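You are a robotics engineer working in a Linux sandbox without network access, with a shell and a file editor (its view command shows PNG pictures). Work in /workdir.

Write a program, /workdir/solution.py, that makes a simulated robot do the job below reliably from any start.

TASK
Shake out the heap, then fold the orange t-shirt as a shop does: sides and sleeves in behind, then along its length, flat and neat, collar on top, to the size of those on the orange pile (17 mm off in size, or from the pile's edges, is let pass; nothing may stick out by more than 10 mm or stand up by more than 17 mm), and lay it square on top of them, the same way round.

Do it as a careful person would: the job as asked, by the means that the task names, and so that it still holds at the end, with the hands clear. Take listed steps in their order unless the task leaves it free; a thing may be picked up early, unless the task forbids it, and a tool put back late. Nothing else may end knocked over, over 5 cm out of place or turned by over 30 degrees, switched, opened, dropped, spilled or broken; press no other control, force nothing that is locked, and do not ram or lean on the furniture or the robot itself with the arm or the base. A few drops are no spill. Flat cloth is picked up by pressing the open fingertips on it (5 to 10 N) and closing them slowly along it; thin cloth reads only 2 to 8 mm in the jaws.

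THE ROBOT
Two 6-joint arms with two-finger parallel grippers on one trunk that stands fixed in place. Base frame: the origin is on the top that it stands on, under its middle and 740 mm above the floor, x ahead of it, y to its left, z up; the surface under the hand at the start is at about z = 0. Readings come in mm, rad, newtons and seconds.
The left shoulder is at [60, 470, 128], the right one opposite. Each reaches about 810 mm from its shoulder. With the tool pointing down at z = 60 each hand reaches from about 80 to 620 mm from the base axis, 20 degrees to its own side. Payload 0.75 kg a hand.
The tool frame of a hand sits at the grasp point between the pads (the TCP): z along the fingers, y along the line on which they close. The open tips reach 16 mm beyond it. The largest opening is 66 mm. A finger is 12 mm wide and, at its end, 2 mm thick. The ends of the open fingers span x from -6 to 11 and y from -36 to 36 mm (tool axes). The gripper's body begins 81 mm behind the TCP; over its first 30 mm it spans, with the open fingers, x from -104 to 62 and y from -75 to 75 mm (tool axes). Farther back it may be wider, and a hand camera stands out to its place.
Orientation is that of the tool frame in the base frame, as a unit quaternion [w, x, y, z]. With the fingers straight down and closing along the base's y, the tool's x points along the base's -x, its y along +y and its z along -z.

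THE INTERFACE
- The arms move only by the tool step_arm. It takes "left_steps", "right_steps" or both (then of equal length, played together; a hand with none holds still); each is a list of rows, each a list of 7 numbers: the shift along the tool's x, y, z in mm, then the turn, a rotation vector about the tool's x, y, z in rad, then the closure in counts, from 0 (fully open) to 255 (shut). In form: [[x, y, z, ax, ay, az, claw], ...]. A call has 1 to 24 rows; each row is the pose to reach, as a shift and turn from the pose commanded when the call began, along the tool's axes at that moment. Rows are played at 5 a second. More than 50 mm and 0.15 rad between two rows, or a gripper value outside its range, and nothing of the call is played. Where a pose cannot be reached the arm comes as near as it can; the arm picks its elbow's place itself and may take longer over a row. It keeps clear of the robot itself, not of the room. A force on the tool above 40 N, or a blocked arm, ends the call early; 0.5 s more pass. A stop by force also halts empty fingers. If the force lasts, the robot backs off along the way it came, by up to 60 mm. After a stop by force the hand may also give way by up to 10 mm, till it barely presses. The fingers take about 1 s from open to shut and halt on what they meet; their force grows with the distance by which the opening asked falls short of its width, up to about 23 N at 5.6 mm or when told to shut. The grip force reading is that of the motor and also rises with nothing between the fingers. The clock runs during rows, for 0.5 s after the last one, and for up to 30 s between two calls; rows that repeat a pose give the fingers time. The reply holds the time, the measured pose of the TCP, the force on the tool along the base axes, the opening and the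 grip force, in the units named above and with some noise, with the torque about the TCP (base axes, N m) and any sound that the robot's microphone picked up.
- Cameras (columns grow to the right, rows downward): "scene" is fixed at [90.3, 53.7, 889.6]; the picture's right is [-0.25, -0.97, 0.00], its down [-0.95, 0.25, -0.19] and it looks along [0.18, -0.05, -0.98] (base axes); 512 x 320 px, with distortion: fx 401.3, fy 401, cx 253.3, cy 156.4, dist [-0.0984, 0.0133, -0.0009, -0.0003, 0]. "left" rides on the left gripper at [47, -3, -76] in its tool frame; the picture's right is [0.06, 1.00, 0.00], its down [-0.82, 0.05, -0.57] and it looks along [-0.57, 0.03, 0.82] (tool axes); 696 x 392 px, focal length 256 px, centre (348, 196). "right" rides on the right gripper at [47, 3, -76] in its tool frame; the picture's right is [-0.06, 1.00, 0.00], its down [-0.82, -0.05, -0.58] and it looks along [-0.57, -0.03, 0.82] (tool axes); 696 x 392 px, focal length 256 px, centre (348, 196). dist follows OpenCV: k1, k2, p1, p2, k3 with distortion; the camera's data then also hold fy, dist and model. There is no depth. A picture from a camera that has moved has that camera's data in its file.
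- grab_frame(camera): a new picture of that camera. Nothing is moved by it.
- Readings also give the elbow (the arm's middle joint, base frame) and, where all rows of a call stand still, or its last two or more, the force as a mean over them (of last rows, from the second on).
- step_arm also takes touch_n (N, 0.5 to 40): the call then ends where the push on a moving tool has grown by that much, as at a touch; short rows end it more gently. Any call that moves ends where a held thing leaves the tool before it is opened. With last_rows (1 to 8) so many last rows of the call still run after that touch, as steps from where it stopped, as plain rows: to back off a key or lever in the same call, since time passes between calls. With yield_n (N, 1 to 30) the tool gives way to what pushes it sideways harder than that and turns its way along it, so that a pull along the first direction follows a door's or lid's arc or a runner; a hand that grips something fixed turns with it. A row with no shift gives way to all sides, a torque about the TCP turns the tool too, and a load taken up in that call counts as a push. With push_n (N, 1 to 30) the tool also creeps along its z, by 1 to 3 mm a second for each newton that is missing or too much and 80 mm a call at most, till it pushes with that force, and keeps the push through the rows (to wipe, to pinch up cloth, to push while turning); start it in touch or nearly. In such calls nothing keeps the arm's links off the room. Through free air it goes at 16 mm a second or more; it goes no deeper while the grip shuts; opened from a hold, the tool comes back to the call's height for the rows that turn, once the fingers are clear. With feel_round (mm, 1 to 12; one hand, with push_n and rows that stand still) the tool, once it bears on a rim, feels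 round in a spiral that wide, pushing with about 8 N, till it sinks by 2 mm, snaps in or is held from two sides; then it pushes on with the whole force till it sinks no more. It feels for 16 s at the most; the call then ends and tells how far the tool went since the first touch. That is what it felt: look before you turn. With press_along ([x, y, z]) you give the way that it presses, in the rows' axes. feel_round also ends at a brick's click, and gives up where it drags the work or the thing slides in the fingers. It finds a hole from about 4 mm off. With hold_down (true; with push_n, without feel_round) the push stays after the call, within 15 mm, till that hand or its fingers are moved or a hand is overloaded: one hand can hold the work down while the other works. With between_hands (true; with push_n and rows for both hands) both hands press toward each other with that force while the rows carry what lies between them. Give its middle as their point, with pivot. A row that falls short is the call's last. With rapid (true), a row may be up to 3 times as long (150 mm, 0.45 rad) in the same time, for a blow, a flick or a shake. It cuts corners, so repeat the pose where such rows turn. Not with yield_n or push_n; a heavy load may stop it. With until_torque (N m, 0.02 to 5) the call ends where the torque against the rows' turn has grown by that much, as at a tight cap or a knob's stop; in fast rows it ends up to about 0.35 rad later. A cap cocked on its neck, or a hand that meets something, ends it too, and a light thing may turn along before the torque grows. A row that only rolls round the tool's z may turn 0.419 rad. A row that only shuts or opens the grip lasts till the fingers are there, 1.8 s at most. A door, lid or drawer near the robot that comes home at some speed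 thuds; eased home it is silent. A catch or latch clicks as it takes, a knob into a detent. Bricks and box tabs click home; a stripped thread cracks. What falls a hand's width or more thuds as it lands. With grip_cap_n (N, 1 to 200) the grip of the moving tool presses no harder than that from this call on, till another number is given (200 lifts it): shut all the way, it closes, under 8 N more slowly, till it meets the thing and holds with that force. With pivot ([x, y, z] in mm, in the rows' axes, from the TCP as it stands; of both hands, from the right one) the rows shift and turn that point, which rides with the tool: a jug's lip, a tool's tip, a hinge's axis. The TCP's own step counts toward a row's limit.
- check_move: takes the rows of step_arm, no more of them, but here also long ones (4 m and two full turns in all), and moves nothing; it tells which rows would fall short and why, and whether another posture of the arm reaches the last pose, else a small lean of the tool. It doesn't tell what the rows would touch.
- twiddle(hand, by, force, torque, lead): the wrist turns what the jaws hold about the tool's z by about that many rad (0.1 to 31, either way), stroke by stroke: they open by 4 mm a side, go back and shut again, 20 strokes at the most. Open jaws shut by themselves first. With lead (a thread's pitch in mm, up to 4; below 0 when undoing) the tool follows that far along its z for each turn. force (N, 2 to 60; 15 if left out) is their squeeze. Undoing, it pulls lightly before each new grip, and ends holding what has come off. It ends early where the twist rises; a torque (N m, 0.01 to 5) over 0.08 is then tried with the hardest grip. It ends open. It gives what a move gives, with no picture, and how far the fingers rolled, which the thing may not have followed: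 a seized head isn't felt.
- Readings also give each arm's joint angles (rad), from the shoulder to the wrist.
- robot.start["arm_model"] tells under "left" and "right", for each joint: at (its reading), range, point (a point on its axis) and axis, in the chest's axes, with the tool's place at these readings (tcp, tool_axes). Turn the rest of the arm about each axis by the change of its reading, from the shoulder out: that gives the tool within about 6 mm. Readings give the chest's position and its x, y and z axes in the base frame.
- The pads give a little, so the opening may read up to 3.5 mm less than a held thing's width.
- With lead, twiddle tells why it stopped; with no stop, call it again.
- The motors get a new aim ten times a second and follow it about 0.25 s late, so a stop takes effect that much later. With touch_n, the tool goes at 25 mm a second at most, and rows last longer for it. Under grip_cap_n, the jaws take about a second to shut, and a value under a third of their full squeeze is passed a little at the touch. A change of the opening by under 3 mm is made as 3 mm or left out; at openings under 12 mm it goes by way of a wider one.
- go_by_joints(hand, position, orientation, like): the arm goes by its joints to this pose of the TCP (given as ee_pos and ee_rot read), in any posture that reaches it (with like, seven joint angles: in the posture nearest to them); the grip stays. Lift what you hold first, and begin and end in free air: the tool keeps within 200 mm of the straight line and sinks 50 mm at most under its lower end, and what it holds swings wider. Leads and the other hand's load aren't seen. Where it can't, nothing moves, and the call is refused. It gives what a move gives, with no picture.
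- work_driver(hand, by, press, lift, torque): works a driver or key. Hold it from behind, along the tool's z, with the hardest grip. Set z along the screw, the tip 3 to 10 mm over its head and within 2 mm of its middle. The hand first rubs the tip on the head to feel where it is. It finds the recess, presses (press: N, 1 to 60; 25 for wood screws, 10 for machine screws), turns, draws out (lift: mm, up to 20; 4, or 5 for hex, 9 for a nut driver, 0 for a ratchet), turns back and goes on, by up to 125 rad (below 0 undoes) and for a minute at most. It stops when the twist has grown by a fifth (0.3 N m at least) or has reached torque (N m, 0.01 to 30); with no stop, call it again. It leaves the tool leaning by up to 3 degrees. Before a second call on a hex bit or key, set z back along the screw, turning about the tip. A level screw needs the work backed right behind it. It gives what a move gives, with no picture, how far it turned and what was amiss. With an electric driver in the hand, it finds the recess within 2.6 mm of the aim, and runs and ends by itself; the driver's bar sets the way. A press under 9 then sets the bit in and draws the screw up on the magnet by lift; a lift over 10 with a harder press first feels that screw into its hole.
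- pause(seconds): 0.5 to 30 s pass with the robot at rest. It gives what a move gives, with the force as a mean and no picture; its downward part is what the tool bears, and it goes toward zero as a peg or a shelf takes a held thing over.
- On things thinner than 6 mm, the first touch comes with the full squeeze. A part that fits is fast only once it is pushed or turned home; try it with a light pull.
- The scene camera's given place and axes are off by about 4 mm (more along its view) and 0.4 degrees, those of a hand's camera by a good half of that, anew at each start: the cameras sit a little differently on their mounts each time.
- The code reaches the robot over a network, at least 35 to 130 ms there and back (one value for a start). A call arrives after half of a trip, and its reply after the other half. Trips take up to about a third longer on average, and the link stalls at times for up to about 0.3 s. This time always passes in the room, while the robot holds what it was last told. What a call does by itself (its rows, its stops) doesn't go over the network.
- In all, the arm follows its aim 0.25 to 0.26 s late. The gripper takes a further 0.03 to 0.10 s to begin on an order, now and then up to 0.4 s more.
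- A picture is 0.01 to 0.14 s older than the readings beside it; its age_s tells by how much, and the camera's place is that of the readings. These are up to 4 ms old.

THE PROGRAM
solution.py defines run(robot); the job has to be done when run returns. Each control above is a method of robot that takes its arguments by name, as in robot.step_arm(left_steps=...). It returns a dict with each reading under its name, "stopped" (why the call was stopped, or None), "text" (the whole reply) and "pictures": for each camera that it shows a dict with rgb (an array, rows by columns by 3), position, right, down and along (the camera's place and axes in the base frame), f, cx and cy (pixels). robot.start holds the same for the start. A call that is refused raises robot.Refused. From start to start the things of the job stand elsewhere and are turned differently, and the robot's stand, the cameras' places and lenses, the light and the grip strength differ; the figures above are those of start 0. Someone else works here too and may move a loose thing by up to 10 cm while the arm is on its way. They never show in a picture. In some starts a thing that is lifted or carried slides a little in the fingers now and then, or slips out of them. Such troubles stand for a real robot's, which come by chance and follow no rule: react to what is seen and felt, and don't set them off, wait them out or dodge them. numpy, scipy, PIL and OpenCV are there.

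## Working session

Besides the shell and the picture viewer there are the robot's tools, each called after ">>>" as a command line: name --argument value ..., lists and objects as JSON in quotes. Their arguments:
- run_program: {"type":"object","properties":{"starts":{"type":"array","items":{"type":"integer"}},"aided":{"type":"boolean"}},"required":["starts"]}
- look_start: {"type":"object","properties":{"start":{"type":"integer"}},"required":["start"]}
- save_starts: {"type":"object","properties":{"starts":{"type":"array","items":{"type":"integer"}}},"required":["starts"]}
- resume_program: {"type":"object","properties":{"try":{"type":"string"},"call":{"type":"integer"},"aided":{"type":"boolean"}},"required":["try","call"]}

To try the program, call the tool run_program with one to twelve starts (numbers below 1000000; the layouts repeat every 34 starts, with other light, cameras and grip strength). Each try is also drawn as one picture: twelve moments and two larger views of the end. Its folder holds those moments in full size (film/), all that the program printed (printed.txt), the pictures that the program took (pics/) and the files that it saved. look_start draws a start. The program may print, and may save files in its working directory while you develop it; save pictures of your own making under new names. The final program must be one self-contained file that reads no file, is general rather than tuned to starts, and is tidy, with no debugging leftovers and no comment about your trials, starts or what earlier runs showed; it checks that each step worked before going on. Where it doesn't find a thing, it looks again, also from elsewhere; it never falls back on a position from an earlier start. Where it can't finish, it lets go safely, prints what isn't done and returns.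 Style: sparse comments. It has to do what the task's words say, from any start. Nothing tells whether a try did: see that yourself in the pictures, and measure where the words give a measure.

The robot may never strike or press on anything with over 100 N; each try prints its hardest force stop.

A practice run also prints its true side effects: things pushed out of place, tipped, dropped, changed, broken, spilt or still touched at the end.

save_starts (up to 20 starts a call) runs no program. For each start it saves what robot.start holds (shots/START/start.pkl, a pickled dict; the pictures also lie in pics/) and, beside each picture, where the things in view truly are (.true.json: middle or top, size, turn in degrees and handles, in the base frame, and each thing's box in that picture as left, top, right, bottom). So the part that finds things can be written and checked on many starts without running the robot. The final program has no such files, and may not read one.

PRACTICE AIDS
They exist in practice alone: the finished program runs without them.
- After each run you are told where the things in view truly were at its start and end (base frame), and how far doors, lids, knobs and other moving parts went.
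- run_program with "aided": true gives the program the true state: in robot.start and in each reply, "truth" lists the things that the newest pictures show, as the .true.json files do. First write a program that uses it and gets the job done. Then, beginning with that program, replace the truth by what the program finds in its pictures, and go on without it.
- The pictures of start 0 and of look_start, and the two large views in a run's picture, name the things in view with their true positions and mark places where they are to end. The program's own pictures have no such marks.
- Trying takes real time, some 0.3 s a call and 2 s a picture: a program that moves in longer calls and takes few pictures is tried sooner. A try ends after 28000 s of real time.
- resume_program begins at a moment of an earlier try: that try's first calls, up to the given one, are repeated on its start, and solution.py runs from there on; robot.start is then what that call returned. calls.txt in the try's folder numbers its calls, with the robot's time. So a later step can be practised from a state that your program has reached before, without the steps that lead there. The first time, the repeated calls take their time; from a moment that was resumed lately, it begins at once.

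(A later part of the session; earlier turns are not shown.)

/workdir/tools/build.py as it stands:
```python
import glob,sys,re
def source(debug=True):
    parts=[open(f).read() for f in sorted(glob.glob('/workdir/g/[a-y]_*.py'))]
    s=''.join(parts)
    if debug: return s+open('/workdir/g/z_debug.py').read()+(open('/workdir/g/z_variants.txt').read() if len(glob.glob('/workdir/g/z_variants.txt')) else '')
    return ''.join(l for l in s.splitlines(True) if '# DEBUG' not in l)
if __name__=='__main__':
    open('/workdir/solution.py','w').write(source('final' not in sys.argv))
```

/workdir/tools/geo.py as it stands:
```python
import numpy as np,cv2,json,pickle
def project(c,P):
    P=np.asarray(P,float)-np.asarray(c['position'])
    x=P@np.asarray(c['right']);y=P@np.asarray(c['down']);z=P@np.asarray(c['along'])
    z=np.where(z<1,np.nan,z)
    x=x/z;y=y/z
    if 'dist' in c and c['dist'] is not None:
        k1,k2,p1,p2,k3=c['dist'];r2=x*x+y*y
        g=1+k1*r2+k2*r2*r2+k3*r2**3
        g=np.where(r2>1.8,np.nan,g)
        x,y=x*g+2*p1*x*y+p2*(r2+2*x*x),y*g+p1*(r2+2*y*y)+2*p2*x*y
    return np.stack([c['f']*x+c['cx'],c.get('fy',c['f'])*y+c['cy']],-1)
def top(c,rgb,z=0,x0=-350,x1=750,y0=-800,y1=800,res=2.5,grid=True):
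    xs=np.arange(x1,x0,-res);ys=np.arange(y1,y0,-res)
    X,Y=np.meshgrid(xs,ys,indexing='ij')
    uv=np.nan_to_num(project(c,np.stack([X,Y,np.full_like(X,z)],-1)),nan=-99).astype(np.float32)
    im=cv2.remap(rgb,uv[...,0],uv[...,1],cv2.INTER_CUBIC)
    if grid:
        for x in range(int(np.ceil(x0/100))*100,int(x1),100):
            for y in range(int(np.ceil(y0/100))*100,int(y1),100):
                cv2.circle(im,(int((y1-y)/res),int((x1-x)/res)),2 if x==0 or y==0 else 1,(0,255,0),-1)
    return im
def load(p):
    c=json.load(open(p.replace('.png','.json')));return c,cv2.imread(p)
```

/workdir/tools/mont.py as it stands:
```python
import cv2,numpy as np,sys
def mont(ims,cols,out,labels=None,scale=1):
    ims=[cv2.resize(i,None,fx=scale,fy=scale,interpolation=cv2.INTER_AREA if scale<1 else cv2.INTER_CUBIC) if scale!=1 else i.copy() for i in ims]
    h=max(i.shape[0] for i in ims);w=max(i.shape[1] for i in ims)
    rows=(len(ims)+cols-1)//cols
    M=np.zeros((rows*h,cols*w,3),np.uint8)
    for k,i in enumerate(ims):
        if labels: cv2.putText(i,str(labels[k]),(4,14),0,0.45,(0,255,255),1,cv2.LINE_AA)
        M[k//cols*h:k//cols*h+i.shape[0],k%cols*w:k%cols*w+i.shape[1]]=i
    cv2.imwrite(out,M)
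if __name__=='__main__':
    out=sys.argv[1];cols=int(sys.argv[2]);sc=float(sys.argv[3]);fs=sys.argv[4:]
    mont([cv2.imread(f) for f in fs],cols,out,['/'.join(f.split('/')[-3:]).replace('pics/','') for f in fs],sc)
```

```bash
cd /workdir; cat g/d_plan.py; cat g/z_debug.py; cat g/z_variants.txt
```

```text
def wrist_and_elbow(h, tip, R):
    """Where wrist and elbow are for a pose, and its margin to the arm's limits, roughly in mm."""
    w = tip - 216 * R[..., 2] - SHOULDER[h]
    d, r = norm(w), norm(w[..., :2])
    c = d.clip(50, 605)
    up = np.arctan2(w[..., 2], r) + np.arccos((306**2 + c * c - 300**2) / (2 * 306 * c))
    out, z = w * (1, 1, 0) / (r[..., None] + 1e-9), vec(0, 0, 1)
    elbow = 306 * (np.cos(up)[..., None] * out + np.sin(up)[..., None] * z)
    fore = (w * (c / d)[..., None] - elbow) / 300
    side = np.cross(z, out)
    along, across, over = ((a[..., None] * R).sum(-2) for a in (fore, side, np.cross(fore, side)))
    q2, q4 = math.pi / 2 - up - 0.196, np.arctan2(across[..., 2], -over[..., 2])
    q5, q6 = np.arccos(along[..., 2].clip(-1, 1)), np.arctan2(-along[..., 1], -along[..., 0])
    slack = np.min([602 - d, d - 196, r - 45, 300 * (1.21 - q2), 200 * (2.16 - q5), 200 * (q5 - 0.25),
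                    200 * (2.6 - abs(q4)), 200 * (2.9 - abs(q6))], 0)
    return w + SHOULDER[h], elbow + SHOULDER[h], slack


def body(tip, R):
    return tip[..., None, :] + BALLS @ np.swapaxes(R, -1, -2)


def gap(a, b):
    """The room between two grippers, each given as (tips, axes)."""
    return (norm(body(*a)[..., None, :] - body(*b)[..., None, :, :]) - RADII[:, None] - RADII).min((-1, -2))


def short_of(margin, wanted=20):
    return (wanted - margin).clip(0) + 3 * (-margin).clip(0)


def leanings(tip, R, step=0.4, most=1.2, dislike=25):
    """Ways to be at a place, as (tips, axes, costs): R itself and R leant to any side."""
    w = patch(vec(0, 0), most, step).reshape(-1, 2)
    w = np.pad(w[norm(w) < most + 0.05], ((0, 0), (0, 1)))
    return np.broadcast_to(tip, w.shape), Rotation.from_rotvec(w).as_matrix() @ R, dislike * norm(w)


def within_reach(h, P):
    if wrist_and_elbow(h, P.tip, P.R)[2] > 3:
        return P
    tips, R, cost = leanings(P.tip, P.R, 0.05)
    return Pose(P.tip, R[np.argmin(cost + 5 * short_of(wrist_and_elbow(h, tips, R)[2], 4))], P.grip)


class Site:
    """A place to grip, by a point of the cloth's edge and the way inward from it.

    With `facing` (+1 or -1) the outer finger goes under the edge; without, both fingers pinch `depth` inside it."""

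    def __init__(self, edge, inward, facing=0, pitch=0.0, depth=15, width=44, lean=0.15, z=0.0, skew=0.24, scoop=0.0):
        self.edge, self.inward, self.facing, self.z = np.array(edge, float), inward, facing, z
        self.pitch, self.depth, self.width, self.lean, self.skew, self.scoop = pitch, depth, width, lean, skew, scoop

    def ways(self, skews=5, pitches=17):
        skew, pitch = (a.ravel() for a in np.meshgrid(np.linspace(-self.skew, self.skew, skews), np.linspace(-0.8, 0.8, pitches)))
        yaw, cost = angle_of(self.inward) + skew, 7 * abs(skew) / self.skew + 12 * abs(pitch - self.pitch)
        if not self.facing:
            return np.tile(xyz(self.edge + self.depth * self.inward, self.z), (len(yaw), 1)), tool(yaw, pitch), cost
        R = edge_tool(yaw, self.facing, self.lean, pitch)
        return xyz(self.edge - 9 * self.inward, self.z) + self.facing * self.width / 2 * R[..., 1], R, cost


class Room:
    """What the hands and the shirt have to keep clear of."""

    def __init__(self):
        self.limit, self.wall, self.pile, self.top = 480.0, True, None, PILE_TOP

    def free(self, P):
        """How far table points lie from the table's ends and from the robot's feet."""
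        return np.min([self.limit - P[..., 0], P[..., 0] + 40, norm(P) - 48,
                       *(norm(P - s[:2]) - 100 for s in SHOULDER.values())], 0)

    def off_board(self, P):
        return -depth_in(P, self.pile.origin, self.pile.yaw, BOARD)

    def surface(self, P):
        """The height at which cloth lies that hangs down from the pile."""
        return PILE_TOP * np.clip(1 + depth_in(P, self.pile.origin, self.pile.yaw, FOLDED + 30) / 80, 0, 1)

    def margin(self, h, tip, R):
        wrist, elbow, slack = wrist_and_elbow(h, tip, R)
        arm = wrist[..., None, :] + (elbow - wrist)[..., None, :] * vec(0.2, 0.33, 0.6)[:, None]
        C = np.concatenate([body(tip, R), arm], -2)
        flat, z = C[..., :2], C[..., 2]
        up = unit(MAST_TOP)
        far = [z + 12, norm(C - (C @ up)[..., None] * up) - 22, np.hypot((norm(flat) - 45).clip(0), (z - 50).clip(0)),
               *(np.hypot((norm(flat - s[:2]) - 68).clip(0), (z - 190).clip(0)) for s in SHOULDER.values())]
        if self.wall:
            far.append(self.limit - 5 - C[..., 0])
        if self.pile:
            beside = -depth_in(flat, self.pile.origin, self.pile.yaw, FOLDED)
            far.append(np.hypot(beside.clip(0), (z - self.top).clip(0)) + 6)
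        foot = np.maximum(norm(tip[..., :2] - SHOULDER[h][:2]) - 112, tip[..., 2] - 90)
        before_mast = np.maximum(wrist[..., 0] + 20, SIDE[h] * tip[..., 1])
        return np.min([slack, foot, before_mast, (np.min(far, 0) - np.append(RADII, (70, 70, 36))).min(-1)], 0)

    def strain(self, ways, F=None, via=((0, 0, 40),)):
        """How badly each choice among the hands' ways suits, come to by `via`; F holds the frames they are given in."""
        costs = []
        for h, way in ways.items():
            tips, R, cost = F.ways(way) if F else way
            costs.append(cost + short_of(np.min([self.margin(h, tips + by, R) for by in ((0, 0, 0), *via)], 0)))
        if len(ways) == 1:
            return costs[0][..., None]
        a, b = ways.values()
        return costs[0][..., :, None] + costs[1][..., None, :] + short_of(gap((a[0][:, None], a[1][:, None]), b[:2]), 14)

    def best(self, ways, **options):
        strain = self.strain(ways, **options)
        picks = np.unravel_index(strain.argmin(), strain.shape)
        log("    strain", round(strain.min()))  # DEBUG
        return {h: Pose(w[0][k], w[1][k]) for (h, w), k in zip(ways.items(), picks)}

    def aim(self, h, tip, R, grip=SHUT):
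        """The pose with the fingertips at `tip`, leaning from R no more than reach and room demand."""
        tips, R, cost = leanings(tip, R, 0.1)
        return Pose(tip, R[np.argmin(cost + short_of(self.margin(h, tips, R)))], grip)

    def clear(self, h, P):
        """The pose, shifted and leant as little as keeps the arm clear."""
        by = np.array(list(itertools.product(range(-120, 121, 40), range(-120, 121, 40), (0, 60))))
        tips, R, cost = leanings(P.tip, P.R, 0.2, 0.8)
        cost = cost + 0.2 * norm(by)[:, None] + short_of(self.margin(h, tips + by[:, None], np.broadcast_to(R, (len(by), *R.shape))))
        i, j = np.unravel_index(cost.argmin(), cost.shape)
        return Pose(P.tip + by[i], R[j], P.grip)

    def apart(self, leg):
        """The leg, with the two grippers leant away from each other if they would meet."""
        if not all(h in leg for h in HANDS) or gap(*((leg[h].tip, leg[h].R) for h in HANDS)) > 5:
            return leg
        poses = self.best({h: leanings(leg[h].tip, leg[h].R, 0.15, 0.6) for h in HANDS}, via=())
        return {**leg, **{h: P.but(grip=leg[h].grip) for h, P in poses.items()}}

    def place(self, cost, centre, yaw):
        """The frame round the preferred one that has the least cost."""
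        best = vec(0, 0, 0)
        for span, n in (((200, 200, 0.6), (9, 9, 7)), ((36, 36, 0.14), (5, 5, 5))):
            x = best + np.stack(np.meshgrid(*map(np.linspace, np.negative(span), span, n)), -1).reshape(-1, 3)
            total = cost(Frame(centre + x[:, :2], yaw + x[:, 2])) + 0.06 * norm(x[:, :2]) + 30 * abs(x[:, 2])
            best = x[total.argmin()]
        log("    place", np.round(centre + best[:2]), round(yaw + best[2], 2), "cost", round(total.min()))  # DEBUG
        return Frame(centre + best[:2], yaw + best[2])


import json
import time

T0 = time.time()
VAR = {"width": 60, "lean": 0.3, "scoop": 10, "inset": 23, "run": 15, "lay": 0.55, "open": 40, "cuff": 0, "roll": 58, "nudges": 2, "rounds": 2}
VARIANTS = []
JOB = []


def log(*a):
    with open("log.txt", "a") as f:
        print(*a, file=f)


def tag(name):
    log("==", name, JOB[1])


def snap(job, name, *cams):
    job.picture("scene")
    tag(name)
    for cam in cams:
        job.picture(cam)


def begin(robot, job):
    JOB[:] = job, 0
    picture = job.picture

    def counted(camera):
        JOB[1] += camera == "scene"
        return picture(camera)
    job.picture = counted
    if VARIANTS:
        seed = int(np.asarray(robot.start["pictures"]["scene"]["position"]).dot([7, 13, 29]))
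        VAR.update(VARIANTS[IDS.get(seed, seed) % len(VARIANTS)])
    log("VAR", VAR)


def trace(arms, rows, options):
    n = arms.now
    s = f"[t={n['time']:.1f} r={time.time()-T0:.0f}] {len(rows)}r {[k for k in options] or ''}"
    for h in rows[0]:
        w = rows[-1][h].tip
        s += f" | {h[0]} {np.round(w).astype(int).tolist()} e{np.round(arms.tip(h)-w).astype(int).tolist()} op {arms.opening(h)} F{np.round(arms.force(h)).astype(int).tolist()}"
    log(s.replace(", ", ","))
    at = [{h: r.get(h, arms.cmd[h]) for h in HANDS} for r in rows]
    P = {h: (np.array([r[h].tip for r in at]), np.array([r[h].R for r in at])) for h in HANDS}
    m = {h: arms.room.margin(h, *P[h]) for h in rows[0]}
    m["gap"] = gap(*P.values())
    for k, v in m.items():
        if v.min() < 2:
            log("    TIGHT", k, round(v.min()), "row", v.argmin(), [at[v.argmin()][h].tip.round().tolist() for h in HANDS if k in (h, "gap")])
    for line in n["text"].split("\n"):
        if line and not line.startswith(("left_", "right_", "time", "chest", "left joints", "right joints")):
            log("    !", line)
    for t in n.get("truth") or []:
        if t["name"] == "orange t-shirt":
            log("    truth", str((np.array(t["own_corners"] + [t["neck"]]) * arms.flip).astype(int).tolist()).replace(" ", ""), "open", t["lies_open"], "top", t["top_z"])
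    rec = {k: v for k, v in n.items() if k not in ("pictures", "text")}
    rec["cmd"] = {h: [arms.cmd[h].tip.tolist(), arms.cmd[h].R.tolist(), arms.cmd[h].grip] for h in HANDS}
    with open("data.jsonl", "a") as f:
        f.write(json.dumps(rec, default=lambda o: np.asarray(o).tolist()) + "\n")


IDS = {}
VARIANTS = [{'lean': 0.3, 'scoop': 10, 'run': 15, 'cuff': 0, 'lay': 0.55, 'open': 40}, {'lean': 0.3, 'scoop': 25, 'run': 15, 'cuff': 20, 'lay': 0.8, 'open': 40}, {'lean': 0.5, 'scoop': 10, 'run': -10, 'cuff': 0, 'lay': 0.55, 'open': 26}, {'lean': 0.15, 'scoop': 0, 'run': 15, 'cuff': 20, 'lay': 0.55, 'open': 26}, {'lean': 0.5, 'scoop': 25, 'run': 30, 'cuff': 20, 'lay': 0.8, 'open': 26}, {'lean': 0.3, 'scoop': 0, 'run': -10, 'cuff': 0, 'lay': 0.8, 'open': 40}, {'lean': 0.3, 'scoop': 10, 'run': 15, 'cuff': 20, 'lay': 0.55, 'open': 40}, {'lean': 0.3, 'scoop': 10, 'run': 15, 'cuff': 0, 'lay': 0.55, 'open': 40}, {'lean': 0.3, 'scoop': 25, 'run': -10, 'cuff': 20, 'lay': 0.55, 'open': 26}, {'lean': 0.15, 'scoop': 10, 'run': 15, 'cuff': 0, 'lay': 0.55, 'open': 26}, {'lean': 0.5, 'scoop': 10, 'run': 30, 'cuff': 20, 'lay': 0.8, 'open': 40}, {'lean': 0.3, 'scoop': 10, 'run': 15, 'cuff': 0, 'lay': 0.55, 'open': 40}]
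IDS = {28564: 0, 31673: 1, 24052: 2, 27621: 3, 25728: 4, 26771: 5, 33087: 6, 35399: 7, 34020: 8, 32397: 9, 30569: 10, 25297: 11}
```

```bash
cd /workdir; cat g/b_see.py g/c_find.py
```

```text
def project(cam, P):
    P = P - cam["position"]
    z = np.maximum(P @ cam["along"], 1e-3)
    x, y = P @ cam["right"] / z, P @ cam["down"] / z
    if cam.get("dist") is not None:
        k1, k2, p1, p2, k3 = cam["dist"]
        r2 = np.minimum(x * x + y * y, 2.0)
        g = 1 + r2 * (k1 + r2 * (k2 + r2 * k3))
        x, y = x * g + 2 * p1 * x * y + p2 * (r2 + 2 * x * x), y * g + p1 * (r2 + 2 * y * y) + 2 * p2 * x * y
    return np.stack([cam["f"] * x + cam["cx"], cam.get("fy", cam["f"]) * y + cam["cy"]], -1)


def patch(centre, radius, res=2.0, yaw=0.0):
    """A square grid of table points; its first index runs along `yaw`, its second to the left of that."""
    k = np.arange(-radius, radius + res / 2, res)
    return centre + k[:, None, None] * heading(yaw) + k[None, :, None] * left_of(heading(yaw))


def depth_in(P, centre, yaw, size):
    """How far points lie inside a rectangle; negative outside it."""
    d = heading(yaw)
    a, b = size[0] / 2 - abs((P - centre) @ d), size[1] / 2 - abs((P - centre) @ left_of(d))
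    return np.where((a < 0) & (b < 0), -np.hypot(a, b), np.minimum(a, b))


def climb(score, start, steps, rounds=5):
    """Pattern search for the maximum of `score`."""
    x, best = np.array(start, float), score(np.array(start, float))
    for steps in np.multiply.outer(0.5 ** np.arange(rounds), np.diag(steps)):
        for _ in range(12):
            value, y = max(((score(x + s), x + s) for s in (*steps, *-steps)), key=lambda o: o[0])
            if value <= best:
                break
            best, x = value, y
    return x, best


class Picture:
    """A camera picture sorted into layers: +1 where orange (or blue), -1 where not, 0 where the robot hides it."""

    def __init__(self, cam):
        self.cam = cam
        rgb = cv2.GaussianBlur(cam["rgb"].astype(np.float32), (0, 0), 0.7) + 3
        warm, bright = np.log(rgb[..., 0] / rgb[..., 2]), rgb.max(-1)
        light = np.percentile(bright, 85)
        plain = (bright > 0.45 * light) & (warm > -0.25) & (warm < 0.5)
        warm -= np.median(warm[plain]) if plain.sum() > 500 else 0.1
        orange, blue = np.clip((warm - 0.45) / 0.25, -1, 1), np.clip((-warm - 0.25) / 0.12, -1, 1)
        dark = (bright < 0.36 * light) & (orange < 0.5) & ((blue < 0.5) | (bright < 0.2 * light))
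        dark = cv2.dilate(cv2.morphologyEx(dark.astype(np.uint8), cv2.MORPH_OPEN, np.ones((3, 3))), np.ones((5, 5)))
        seen = 1 - dark.astype(np.float32)
        self.layers = {"orange": orange * seen, "blue": blue * seen, "seen": seen, "light": np.log(rgb[..., 0])}

    def at(self, P, z, layer="orange"):
        uv = project(self.cam, np.concatenate([P, np.full(P.shape[:-1] + (1,), z)], -1)).clip(-9, 9999).astype(np.float32)
        uv = uv.reshape(-1, P.shape[-2] if P.ndim > 1 else 1, 2)
        return cv2.remap(self.layers[layer], uv, None, cv2.INTER_LINEAR).reshape(P.shape[:-1])

    def lifted(self, P, z, to):
        """Where the sight lines to points at height z pass the height `to`."""
        eye = self.cam["position"]
        return eye[:2] + (P - eye[:2]) * (eye[2] - to) / (eye[2] - z)


class Map:
    """Pictures read as one map at height z: +1 on the shirt, -1 off it, 0 where none shows it."""

    def __init__(self, pictures, z=4.0, pile=None):
        self.pictures, self.z, self.pile = list(pictures), z, pile

    def at(self, P, layer="orange"):
        found, unseen = np.zeros(P.shape[:-1], np.float32), np.ones(P.shape[:-1], bool)
        for picture in self.pictures:
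            value, seen = picture.at(P, self.z, layer), picture.at(P, self.z, "seen") > 0.99
            if self.pile and layer == "orange":
                size = (self.pile.origin, self.pile.yaw, PILE + 30)
                value[np.maximum(depth_in(P, *size), depth_in(picture.lifted(P, self.z, PILE_TOP), *size)) > 0] = -1
            found[unseen & seen] = value[unseen & seen]
            unseen &= ~seen
        return found

    def add(self, picture, centre):
        """Adds a hand's picture, its camera turned so that it agrees with the others round `centre`."""
        P, cam = patch(centre, 200, 5.0), picture.cam
        known = self.at(P)

        def agreement(turn):
            Q = Rotation.from_rotvec(turn).as_matrix()
            picture.cam = {**cam, **{k: Q @ cam[k] for k in ("right", "down", "along")}}
            return (picture.at(P, self.z) * known - abs(picture.at(P, self.z) * known)).sum() - 3e3 * turn @ turn

        agreement(climb(agreement, (0, 0, 0), (0.04, 0.04, 0.04))[0])
        self.pictures.append(picture)

    def shows(self, P):
        return self.at(P, "seen") > 0.5

    def rim(self, inside, out, far=120):
        """Where the cloth ends on the way from `inside` along `out`; None if that is not seen."""
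        s = self.at(inside + np.arange(0, far, 1.0)[:, None] * out)
        off = np.flatnonzero(np.convolve(s < -0.3, np.ones(6), "valid") == 6)
        on = np.flatnonzero(s[:off[0]] > 0.2) if len(off) else []
        if not len(on) or off[0] - on[-1] > 8:
            return None
        return inside + (on[-1] + off[0]) / 2 * out

    def edge(self, inside, out, half, far=120):
        """A straight piece of outline as (point, outward normal), sought across +-half; None if not seen."""
        along = left_of(out)
        found = [self.rim(inside + s * along, out, far) for s in np.linspace(-half, half, 21)]
        found = np.array([p - inside for p in found if p is not None]).reshape(-1, 2)
        if len(found) < 8:
            return None
        s, d = found @ along, found @ out
        i, j = np.triu_indices(len(s), 3)
        slope = np.median((d[j] - d[i]) / (s[j] - s[i]))
        return inside + np.median(d - slope * s) * out, unit(out - slope * along)

    def outline(self, centre, radius, res=1.5):
        """The outline of the largest piece of cloth round `centre`; None if there is none."""
        mask = cv2.morphologyEx((self.at(patch(centre, radius, res)) > 0).astype(np.uint8), cv2.MORPH_OPEN, np.ones((3, 3)))
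        largest = max(cv2.findContours(mask, cv2.RETR_EXTERNAL, cv2.CHAIN_APPROX_NONE)[0], key=cv2.contourArea, default=None)
        if largest is None or cv2.contourArea(largest) * res**2 < 2500:
            return None
        return largest[:, 0, ::-1] * res - radius + centre


def meet(a, b):
    return np.linalg.solve(np.array([a[1], b[1]]), [a[0] @ a[1], b[0] @ b[1]])


def shift_between(wide, close, centre, guess, reach=34, radius=70):
    """How far from its place in `wide` the outline round `centre` lies in `close`."""
    near = patch(centre, radius)
    known = (wide.at(near) * np.exp(-norm(near - centre) ** 2 / (2 * 36.0**2))).astype(np.float32)
    shifts, best = patch(vec(0, 0), reach), (-np.inf, guess)
    for yaw in (0, -0.05, 0.05, -0.1, 0.1):
        seen = close.at(patch(centre + guess, radius + reach, yaw=yaw))
        fit = cv2.matchTemplate(seen, known, cv2.TM_CCORR) - cv2.matchTemplate(abs(seen), abs(known), cv2.TM_CCORR)
        fit = fit / (abs(known).sum() + 1) - 2e-5 * norm(shifts) ** 2 - 0.6 * yaw**2
        k = np.unravel_index(fit.argmax(), fit.shape)
        if fit[k] > best[0]:
            best = fit[k], guess + turned(shifts[k], yaw)
    return best[1]


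def follow(before, after, F, guess):
    """Where the end of cloth at the origin of F has gone from one map to the next."""
    s, t = np.meshgrid(np.arange(-150, 40, 3.0), np.arange(-130, 131, 3.0))
    known = before.at(F.at(s, t))

    def score(x):
        both = known * after.at(guess.moved(x[0], x[1], x[2] / 100).at(s, t))
        return (both - abs(both)).sum() - 0.02 * (x * x) @ (1, 1, 30)

    x = climb(score, (0, 0, 0), (12, 12, 6))[0]
    return guess.moved(x[0], x[1], x[2] / 100)


def find_limit(picture):
    """How far ahead the table reaches and whether a wall stands there; None if that is not seen."""
    xs = np.arange(400, 800, 2.0)
    P = np.stack(np.meshgrid(xs, np.arange(-420, 420, 6.0), indexing="ij"), -1)
    bare = (picture.at(P, 0) < -0.99) & (picture.at(P, 0, "blue") < -0.5)
    slope = np.diff(picture.at(P, 0, "light"), axis=0)
    light = np.cumsum([np.median(s[m]) if m.sum() > 5 else 0 for s, m in zip(slope, bare[1:] & bare[:-1])])
    fallen = np.flatnonzero(light[:-18] - light[18:] > 0.15)
    if not len(fallen):
        return None
    k = fallen[0] + 18
    low = k + np.argmin(light[k:k + 12])
    if light[k - 6] - light[k] > 0.12 and light[low:low + 12].max() - light[low] < 0.06:
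        return xs[k], False
    return xs[low], True


def spot_pile(pictures):
    """A rough place for the pile, by the blue board under it; None if no board is in view."""
    P, T = patch(vec(200, 0), 700, 6.0), patch(vec(0, 0), 198, 6.0)
    view = Map(pictures, 15)
    orange, blue = view.at(P), view.at(P, "blue")
    bare = ((orange < 0) & (blue < 0)).astype(np.float32)
    if (blue > 0.5).sum() < 25:
        return None
    best = (0, None)
    for yaw in np.arange(0, math.pi, 0.13):
        board, shirts = (np.clip(depth_in(T, 0, yaw, size) / 6 + 0.5, 0, 1).astype(np.float32) for size in (BOARD, PILE))
        rim, middle, wrong = (cv2.matchTemplate(a, b, cv2.TM_CCORR) for a, b in (
            (blue.clip(0), 2 * board - 3 * shirts), (orange.clip(0), shirts), (bare, board)))
        fit = np.minimum(rim + 0.3 * middle, 4 * np.minimum(rim, middle)) - wrong
        k = np.unravel_index(fit.argmax(), fit.shape)
        if fit[k] > best[0]:
            best = fit[k], Frame(P[k[0] + 33, k[1] + 33], yaw)
    return best[1]


def fit_pile(picture, guess, near=None, trust=1.0):
    """The pile's frame that best explains its silhouette, all round or close to one point, and the share of it seen."""
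    P = patch(guess.origin, 200, 2.5) if near is None else patch(near, 110, 2.0)
    P = P[abs(depth_in(picture.lifted(P, 30, 30), guess.origin, guess.yaw, PILE)) < 60]
    weight = 1.0 if near is None else np.exp(-norm(P - near) ** 2 / (2 * 55.0**2))
    seen, levels = picture.at(P[None], 30)[0] * weight, [picture.lifted(P, 30, z) for z in (19, 41)]
    pivot = guess.origin if near is None else near

    def frame(x):
        return Frame(pivot + x[:2] + turned(guess.origin - pivot, x[2] / 100), guess.yaw + x[2] / 100)

    def score(x):
        F = frame(x)
        depth = np.maximum(*(depth_in(Q, F.origin, F.yaw, PILE) for Q in levels))
        return seen @ np.clip(depth / 4, -1, 1) - 0.02 * trust * (x * x) @ (1, 1, 3)

    F = frame(climb(score, (0, 0, 0), (8, 8, 6))[0])
    rim = abs(depth_in(P, F.origin, F.yaw, PILE)) < 12
    return F, float((picture.at(P[None], 30, "seen")[0][rim] > 0.5).mean()) if rim.any() else 0.0


def toward_collar(picture, pile):
    """The pile's frame with v toward the collar, which is the end that shows dark lines."""
    lines = []
    for F in (pile, Frame(pile.origin, wrap(pile.yaw + math.pi))):
        P = patch(F.at(0, 60), 36, 1.5, F.yaw)
        light = picture.at(P, PILE_TOP, "light")
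        light = cv2.GaussianBlur(light, (0, 0), 1.5) - cv2.GaussianBlur(light, (0, 0), 5)
        cloth = cv2.erode(picture.at(P, PILE_TOP), np.ones((17, 17))) > 0.5
        lines.append((light[cloth].std() if cloth.mean() > 0.2 else 0.015, F))
    log("collar lines", [round(float(v), 4) for v, _ in lines])  # DEBUG
    return max(lines, key=lambda o: o[0])[1]


def farthest_ends(outline):
    hull = cv2.convexHull(outline.astype(np.float32))[:, 0].astype(float)
    i, j = np.unravel_index(norm(hull[:, None] - hull).argmax(), (len(hull),) * 2)
    return hull[i], hull[j]


def corner(view, tip, radius=32):
    """The middle of the cloth round a corner of its outline."""
    P = patch(tip, radius)
    P = P[(view.at(P) > 0) & (norm(P - tip) < radius)]
    return P.mean(0) if len(P) else tip


def fit_shirt(view, guess):
    """The frame (origin in the middle of the hem) that fits the shirt's far half, and how well, up to 1."""
    line = np.array([(0, 0), HEM, ARMPIT, CUFF_LOW, CUFF, SEAM, COLLAR])
    marks, signs = [], []
    for a, b, weight in zip(line, line[1:], (0.7, 1, 0.3, 0.3, 0.5, 1)):
        along = a + np.arange(0, 1, 6 / norm(b - a))[:, None] * (b - a)
        for off in (-26, -14, -5, 5, 14, 26):
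            marks.append(along + off * left_of(unit(b - a)))
            signs.append(np.full(len(along), -weight * np.sign(off)))
    marks, signs = np.concatenate(marks), np.concatenate(signs)
    middle = guess.at(200, 120)

    def frame(x):
        return Frame(middle + x[:2] + turned(guess.origin - middle, x[2] / 200), guess.yaw + x[2] / 200)

    def score(x):
        return view.at(frame(x).at(*marks.T)) @ signs / abs(signs).sum()

    starts = sorted(itertools.product(range(-100, 101, 25), range(-100, 101, 25), range(-120, 121, 30)), key=lambda x: -score(vec(*x)))
    x, fit = max((climb(score, x, (10, 10, 10), 4) for x in starts[:4]), key=lambda o: o[1])
    return frame(x), fit


def collar_point(outline, F, t):
    """The point of the collar that stands out most, looked for about `t` from the frame's axis."""
    s, across = F.of(outline)
    return outline[np.argmax(np.where(abs(across - t) < 32, s + 0.05 * across, -1e9))]


def neckline(view, point, F):
    """How clearly the deep neckline of the shirt's front runs from the collar's far point."""
    best = 0.0
    for skew, depth in itertools.product((-0.15, 0, 0.15), (56, 64, 72)):
        G = Frame(point, F.yaw + skew)
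        r, a = np.meshgrid(np.linspace(0.65, 1.4, 26), np.linspace(0.4, 1.15, 16))
        P = G.at(-depth * r * np.sin(a), 56 * (r * np.cos(a) - 1))
        light = cv2.blur(view.at(P, "light"), (3, 3))
        for k in range(9, 16):
            dip = np.minimum(light[:, k - 7:k - 3].max(1), light[:, k + 4:k + 8].max(1)) - light[:, k]
            best = max(best, np.percentile(dip, 25))
    return best


def fit_overhang(outline, pile, F, length, width):
    """The frame, near F, of the folded shirt that makes the part of this outline which lies off the pile."""
    points = outline[depth_in(outline, pile.origin, pile.yaw, FOLDED) < -12]

    def score(x):
        s, t = F.moved(x[0], x[1]).towed(x[2] / 100).of(points)
        top = length - np.interp(abs(t), (0, 55, 92), (16, 0, 18))
        return -np.minimum(abs(np.minimum(top - s, width / 2 - abs(t))), 12).sum() - 0.5 * x @ x

    x = climb(score, (0, 0, 0), (8, 8, 6))[0]
    return F.moved(x[0], x[1]).towed(x[2] / 100)
```

```bash
cd /workdir; ls tools; cat tools/fake3.py; cat tools/glib.py; cat tools/score.py
```

```text
after.py
balls.py
brief.py
build.py
ed.py
endv.py
fake.py
fake2.py
fake3.py
geo.py
glib.py
grid.py
kp.py
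lagfit.py
layv.py
lg.py
lib.py
mkids.py
mont.py
pilemove.py
pnp.py
score.py
seq.py
stackv.py
variants.py
# kinematic stand-in with drawn pictures, to catch crashes and unreachable poses before a real try
import sys,pickle,json,numpy as np,os,cv2,types,time,traceback,io,contextlib
sys.path.insert(0,'/workdir/tools')
from scipy.spatial.transform import Rotation as Ro
import build,glib
CAM={'left':([47,-3,-76],[.06,1,0],[-.82,.05,-.57],[-.57,.03,.82]),'right':([47,3,-76],[-.06,1,0],[-.82,-.05,-.58],[-.57,-.03,.82])}
PILES={2:(20,-252,-3),8:(-40,-235,0),23:(-40,-250,0),24:(-96,-222,18),25:(-85,-200,0),26:(33,-202,-6),27:(-70,-235,-5)}
OR=(190,110,55)
class Fake:
    class Refused(Exception):pass
    def __init__(s,n,S):
        s.S=S;s.start=pickle.load(open(f'/workdir/shots/{n}/start.pkl','rb'));T=glib.truth(n)
        s.r=dict(s.start);s.t=0;s.c={};s.path=[];s.cloth=[];s.hook=None;s.cpu=0
        for h in('left','right'):
            w,x,y,z=s.r[h+'_ee_rot'];s.c[h]=(np.array(s.r[h+'_ee_pos']),Ro.from_quat([x,y,z,w]).as_matrix())
        p=[t for t in T if t['name'].startswith('folded') and t['centre'][2]>30]
        x,y,a=(*p[0]['centre'][:2],p[0]['yaw']+90) if p else PILES[n%34]
        s.pile=S.Frame((x,y),np.radians(a))
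        s.limit,s.wall=S.find_limit(S.Picture(glib.cam(f'/workdir/shots/{n}/pics/000_scene.png')))
        K=np.array(T[0]['own_corners'])[2:,:2];c=K.mean(0);d=(K[0]-c)*1.04;e=S.left_of(d)*.75
        s.cloth=[np.array([c+d,c+.5*d+.7*e,c+e,c-.5*d+.7*e,c-d,c-.5*d-.7*e,c-e,c+.5*d-.7*e])];s.lines=[]
    def step_arm(s,left_steps=None,right_steps=None,**o):
        r=dict(s.r);r['text']='';n=0;r['stopped']=None
        json.dumps([left_steps,right_steps,o])
        for h,st in(('left',left_steps),('right',right_steps)):
            if not st:continue
            n=len(st);assert n<=24
            p,R=s.c[h];pp,pR=p,R;k=3 if o.get('rapid') else 1
            for row in st:
                q=p+R@row[:3];Q=R@Ro.from_rotvec(row[3:6]).as_matrix()
                assert np.linalg.norm(q-pp)<=50*k and Ro.from_matrix(pR.T@Q).magnitude()<=.15*k and 0<=row[6]<=255
                pp,pR=q,Q
            floor=50 if s.S.depth_in((q+16*Q[:,2])[:2],s.pile.origin,s.pile.yaw,(229,189))>0 else 0
            if 'push_n' in o:
                way=Q@o.get('press_along',np.array([0,0,1.]));q=q+way*(floor+16*-Q[2,2]-9-q[2])/way[2]
            s.c[h]=(q,Q);w=max(3,66*(1-row[6]/255));low=q[2]+16*Q[2,2]-w/2*abs(Q[2,1])+3-floor
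            x,y,z,ww=Ro.from_matrix(Q).as_quat();r[h+'_ee_pos']=np.round(q+[0,0,3-min(low,0)],1).tolist();r[h+'_ee_rot']=[ww,x,y,z];r[h+'_opening']=round(w,1)
            r[h+'_force']=[0,0,3.5-min(low,0)]
        s.t+=n*.2+.6;r['time']=s.t;r['text']='time';s.r=r;return r
    def grab_frame(s,camera):
        t0=time.process_time()
        if s.hook:s.hook(camera)
        s.t+=.12;c=dict(s.start['pictures'][camera]);S=s.S
        if camera!='scene':
            Q=s.c[camera][1];o,a,b,d=map(np.array,CAM[camera]);c.update(position=np.array(s.r[camera+'_ee_pos'])+Q@o,right=Q@a,down=Q@b,along=Q@d)
        H,W=c['rgb'].shape[:2];uv=np.stack(np.meshgrid(np.arange(W),np.arange(H)),-1).reshape(-1,1,2).astype(float)
        K=np.array([[c['f'],0,c['cx']],[0,c.get('fy',c['f']),c['cy']],[0,0,1]])
        nn=cv2.undistortPoints(uv,K,None if c.get('dist') is None else np.array(c['dist'],float)).reshape(H,W,2)
        D=nn[...,:1]*np.array(c['right'])+nn[...,1:]*np.array(c['down'])+np.array(c['along']);e=np.array(c['position'])
        on=lambda z:(e+D*((z-e[2])/np.minimum(D[...,2],-1e-3))[...,None])[...,:2]
        im=np.zeros((H,W,3),np.uint8);im[:]=(140,138,128);P=on(0)
        im[P[...,0]>s.limit-(6 if s.wall else 0)]=(100,99,92)
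        if s.wall: im[P[...,0]>s.limit+6]=(135,133,124)
        im[S.depth_in(on(8),s.pile.origin,s.pile.yaw,S.BOARD)>0]=(60,90,125)
        m=np.zeros((2000,2000),np.uint8)
        for poly in s.cloth: cv2.fillPoly(m,[np.round(poly+1000).astype(np.int32)],255)
        for l in s.lines: cv2.polylines(m,[np.round(l+1000).astype(np.int32)],False,160,4)
        m=cv2.remap(m,np.clip(on(5)+1000,0,1999).astype(np.float32),None,cv2.INTER_LINEAR)
        im[m>100]=(np.array(OR)*(m[m>100,None]/255)).astype(np.uint8)
        for z in (19,30,41): im[S.depth_in(on(z),s.pile.origin,s.pile.yaw,S.PILE)>0]=OR
        P=on(50);im[(abs(S.norm(P-s.pile.at(0,115))-55)<3)&(S.depth_in(P,s.pile.origin,s.pile.yaw,S.PILE)>0)]=(150,85,42)
        c['rgb']=im;s.cpu+=time.process_time()-t0
        return {'pictures':{camera:c}}
def dry(n):
    d=f'/tmp/fk/{n}';os.makedirs(d,exist_ok=True);os.chdir(d)
    for f in('log.txt','data.jsonl'):open(f,'w').close()
    S=types.ModuleType('S');exec(compile(build.source(),'all','exec'),S.__dict__);S.VAR['rounds']=1
    f=Fake(n,S);J=S.Job
    half=np.array([S.HEM,S.ARMPIT,S.CUFF_LOW,S.CUFF,S.SEAM,S.COLLAR,S.NAPE]);whole=np.r_[half,half[::-1]*[1,-1]]
    def draw(job,F,P,lines=()):
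        f.cloth=[F.at(*np.array(P,float).T)*job.flip[:2]];f.lines=[F.at(*np.array(l).T)*job.flip[:2] for l in lines]
    def after(name,fn):
        old=getattr(J,name)
        def new(job,*a):
            r=old(job,*a);fn(job,r);return r
        setattr(J,name,new)
    after('shake_out',lambda j,r:draw(j,j.shaken_at,[(105,54),(-176,154),(-200,280),(230,280),(200,220),(175,250)]))
    after('spread',lambda j,r:draw(j,j.spread_at,whole))
    after('turn_over',lambda j,r:draw(j,j.folded_at,whole.clip((0,-92),999)))
    def strip(j,r):
        draw(j,j.folded_at,whole.clip((0,-92),(999,92)))
        def hook(cam):
            if cam=='scene' and j.holding:
                F=j.folded_at;drag=90-F.of(j.cmd['left'].tip[:2])[0]
                draw(j,S.Frame(F.at(-drag,0),F.yaw),whole.clip((150,-92),(999,92)));f.drag=drag;f.hook=None
        f.hook=hook
    after('second_fold',strip)
    after('third_fold',lambda j,r:draw(j,S.Frame(j.folded_at.at(-f.drag,0),j.folded_at.yaw),whole.clip((205,-92),(999,92))))
    def towed(j,r):
        if j.laid: draw(j,r.moved(-205,[35,-35][n%2]) if n%4<2 else r.moved([-240,-170][n%2]),whole.clip((205,-92),(999,92)))
        else: draw(j,r.moved(-205),whole.clip((205,-92),(999,92)))
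    after('tow',towed)
    def gone(j,r): draw(j,r[0].moved(-205,[35,-35][n%2]) if n%4<2 else r[0].moved([-240,-170][n%2]),whole.clip((205,-92),(999,92)))
    after('transfer',gone)
    t=time.process_time();out=io.StringIO()
    try:
        with contextlib.redirect_stdout(out): S.run(f)
    except Exception: out.write(traceback.format_exc()[-700:])
    L=open('log.txt').read().split('\n');tg='';res=[]
    for l in L:
        if l.startswith('=='):tg=l[3:].rsplit(' ',1)[0]
        if 'TIGHT' in l and tg and int(l.split()[2])<-3: res.append(tg+':'+l[9:])
    pl=' '.join(l.strip()[6:].replace('cost ','c') for l in L if 'place' in l)
    return f"{n} t={f.t:.0f} cpu={time.process_time()-t-f.cpu:.1f} lim {f.limit:.0f} pile {f.pile.origin.round()} {pl} {[l for l in L if l.startswith(('landing','over','    hidden'))]} strains {[int(l.split()[-1]) for l in L if 'strain' in l]}\n"+''.join('      '+r+'\n' for r in res)+out.getvalue()
if __name__=='__main__':
    from multiprocessing import Pool
    ns=[int(a) for a in sys.argv[1:]] or list(range(34))
    with Pool(min(len(ns),os.cpu_count())) as p:
        for r in p.imap(dry,ns): print(r,end='')
import sys,glob,json,numpy as np,cv2,types
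sys.path.insert(0,'/workdir/tools')
from mont import mont
def build():
    S=types.ModuleType('S'); exec(compile(''.join(open(f).read() for f in sorted(glob.glob('/workdir/g/[a-y]_*.py'))),'all','exec'),S.__dict__); S.log=lambda *a:None; return S
def cam(p,mirror=False):
    c=json.load(open(p.replace('.png','.json')))
    for k in ('position','right','down','along'): c[k]=np.array(c[k],float)*([1,-1,1] if mirror else 1)
    c['rgb']=cv2.imread(p)[...,::-1].copy(); return c
SHOTS=sorted(int(d.split('/')[-1]) for d in glob.glob('/workdir/shots/*'))
def truth(n): return json.load(open(f'/workdir/shots/{n}/pics/000_scene.true.json'))['things']
def tagged(d):
    L=open(d+'/log.txt').read().split('\n');tags=['start']+[l[3:].strip() for l in L if l.startswith('==')]
    return dict(zip(tags,sorted(glob.glob(d+'/pics/*_scene.png'))))
def tags(d):
    """[(tag, scene picture path, last truth line)] of a run in the new log format"""
    L=open(d+'/log.txt').read().split('\n');fs=sorted(glob.glob(d+'/pics/*_scene.png'));out=[];tr=''
    for i,l in enumerate(L):
        if l.startswith('    truth'): tr=l
        if l.startswith('=='):
            t,n=l[3:].rsplit(' ',1);out.append((t,fs[int(n)],tr))
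    return out
def runs(pat): return sorted([d for g in pat.split(',') for d in glob.glob('/workdir/runs/'+g)],key=lambda d:(d.split('/')[-1][:3],int(d.split('start')[-1])))
def mirrored(d): return 'mirrored True' in open(d+'/log.txt').read()
def data(d): return [json.loads(l) for l in open(d+'/data.jsonl')]
import sys; sys.path.insert(0,'/workdir/tools')
import glib,numpy as np
def state(d,t=1e9):
    sh=pl=None
    for r in glib.data(d):
        if r['time']>t: break
        for x in r.get('truth') or []:
            if x['name']=='orange t-shirt': sh=x
            if x['name'].startswith('folded') and x['centre'][2]>30: pl=x
    return sh,pl
def line(sh,pl):
    a=np.radians(pl['yaw']+90);v=np.array([np.cos(a),np.sin(a)]);u=np.array([-v[1],v[0]])
    f=lambda p:[round((np.array(p[:2])-pl['centre'][:2])@u),round((np.array(p[:2])-pl['centre'][:2])@v)]
    C=sorted((f(p) for p in sh['corners']),key=lambda p:(p[1]>0,p[0]))
    return f"corners {C} neck {f(sh['neck'])} hem {[f(p) for p in sh['own_corners'][:2]]} cuffs {[f(p) for p in sh['own_corners'][2:]]} mid {f(sh['centre'])} z {sh['centre'][2]:.0f} top {sh['top_z']:.0f}".replace(', ',',')
if __name__=='__main__':
    for d in glib.runs(sys.argv[1]): print(d.split('/')[-1],line(*state(d)))
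```

```bash
cd /workdir; cat tools/grid.py; cat tools/endv.py; ls runs | tail -30; python3 tools/grid.py '020_*' 'flat,flat#-1,strip,stack' 0 600 -220 480 2.8 8
```

```text
import sys; sys.path.insert(0,'/workdir/tools')
from geo import *; from mont import mont; import glib
# grid.py '016_*' 'tag,tag#1,tag#-1' x0 x1 y0 y1 res cols [z]: tagged scene pictures, in the mirrored world
want=sys.argv[2].split(','); a=[float(v) for v in sys.argv[3:]];ims=[];lab=[]
for d in glib.runs(sys.argv[1]):
    T=glib.tags(d)
    for t in want:
        t,_,n=t.partition('#');ks=[x for x in T if x[0]==t]
        if ks and len(ks)>int(n or 0):
            _,f,tr=ks[int(n or 0)];c=glib.cam(f,glib.mirrored(d))
            ims.append(top(c,c['rgb'][...,::-1].copy(),a[6] if len(a)>6 else 0,*a[:5])); lab.append(d.split('start')[-1]+' '+t+' '+tr.split('top ')[-1])
mont(ims,int(a[5]),'/workdir/view/a.png',lab)
import sys; sys.path.insert(0,'/workdir/tools')
from mont import mont; import glib,cv2,glob,numpy as np
S=glib.build()
# endv.py pat tags cols: pictures in the true pile's frame (collar up), at z
def pile(d,which=-1):
    P=[t for r in glib.data(d) for t in (r.get('truth') or []) if t['name'].startswith('folded') and t['centre'][2]>30]
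    p=P[which];return S.Frame(p['centre'][:2],np.radians(p['yaw']+90))
def view(c,F,z,r=190,res=1.0,box=True):
    k=np.arange(r,-r,-res);T,Sx=np.meshgrid(k,k,indexing='ij');P=F.at(Sx,T)
    uv=S.project(c,np.concatenate([P,np.full(P.shape[:-1]+(1,),z)],-1)).astype(np.float32)
    im=cv2.remap(c['rgb'][...,::-1].copy(),uv,None,cv2.INTER_CUBIC)
    if box:
        for (a,b),col in (((94.5,114.5),(0,255,0)),):
            cv2.rectangle(im,(int((r-a)/res),int((r-b)/res)),(int((r+a)/res),int((r+b)/res)),col,1)
    return im
if __name__=='__main__':
    ims=[];lab=[]
    for d in glib.runs(sys.argv[1]):
        T=glib.tags(d)
        if not any(x[0]=='laid' for x in T): continue
        F=pile(d);n=d.split('start')[-1]
        for t in sys.argv[2].split(','):
            if t=='over':
                f=sorted(glob.glob(d+'/pics/*_'+('left' if glib.mirrored(d) else 'right')+'.png'))[-1];tr=T[-1][2]
            else:
                x=[x for x in T if x[0]==t]
                if not x: continue
                _,f,tr=x[-1]
            ims.append(view(glib.cam(f),F,65));lab.append(n+' '+t+' '+tr.split('top ')[-1])
    mont(ims,int(sys.argv[3]),'/workdir/view/a.png',lab)
013_start434
013_start60
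013_start94
014_start26
016_start35
016_start36
016_start37
016_start38
016_start39
016_start41
016_start45
016_start46
016_start58
016_start64
016_start67
016_start68
017_start46
018_start68
020_start102
020_start103
020_start104
020_start105
020_start107
020_start110
020_start113
020_start114
020_start119
020_start123
020_start124
020_start126
```

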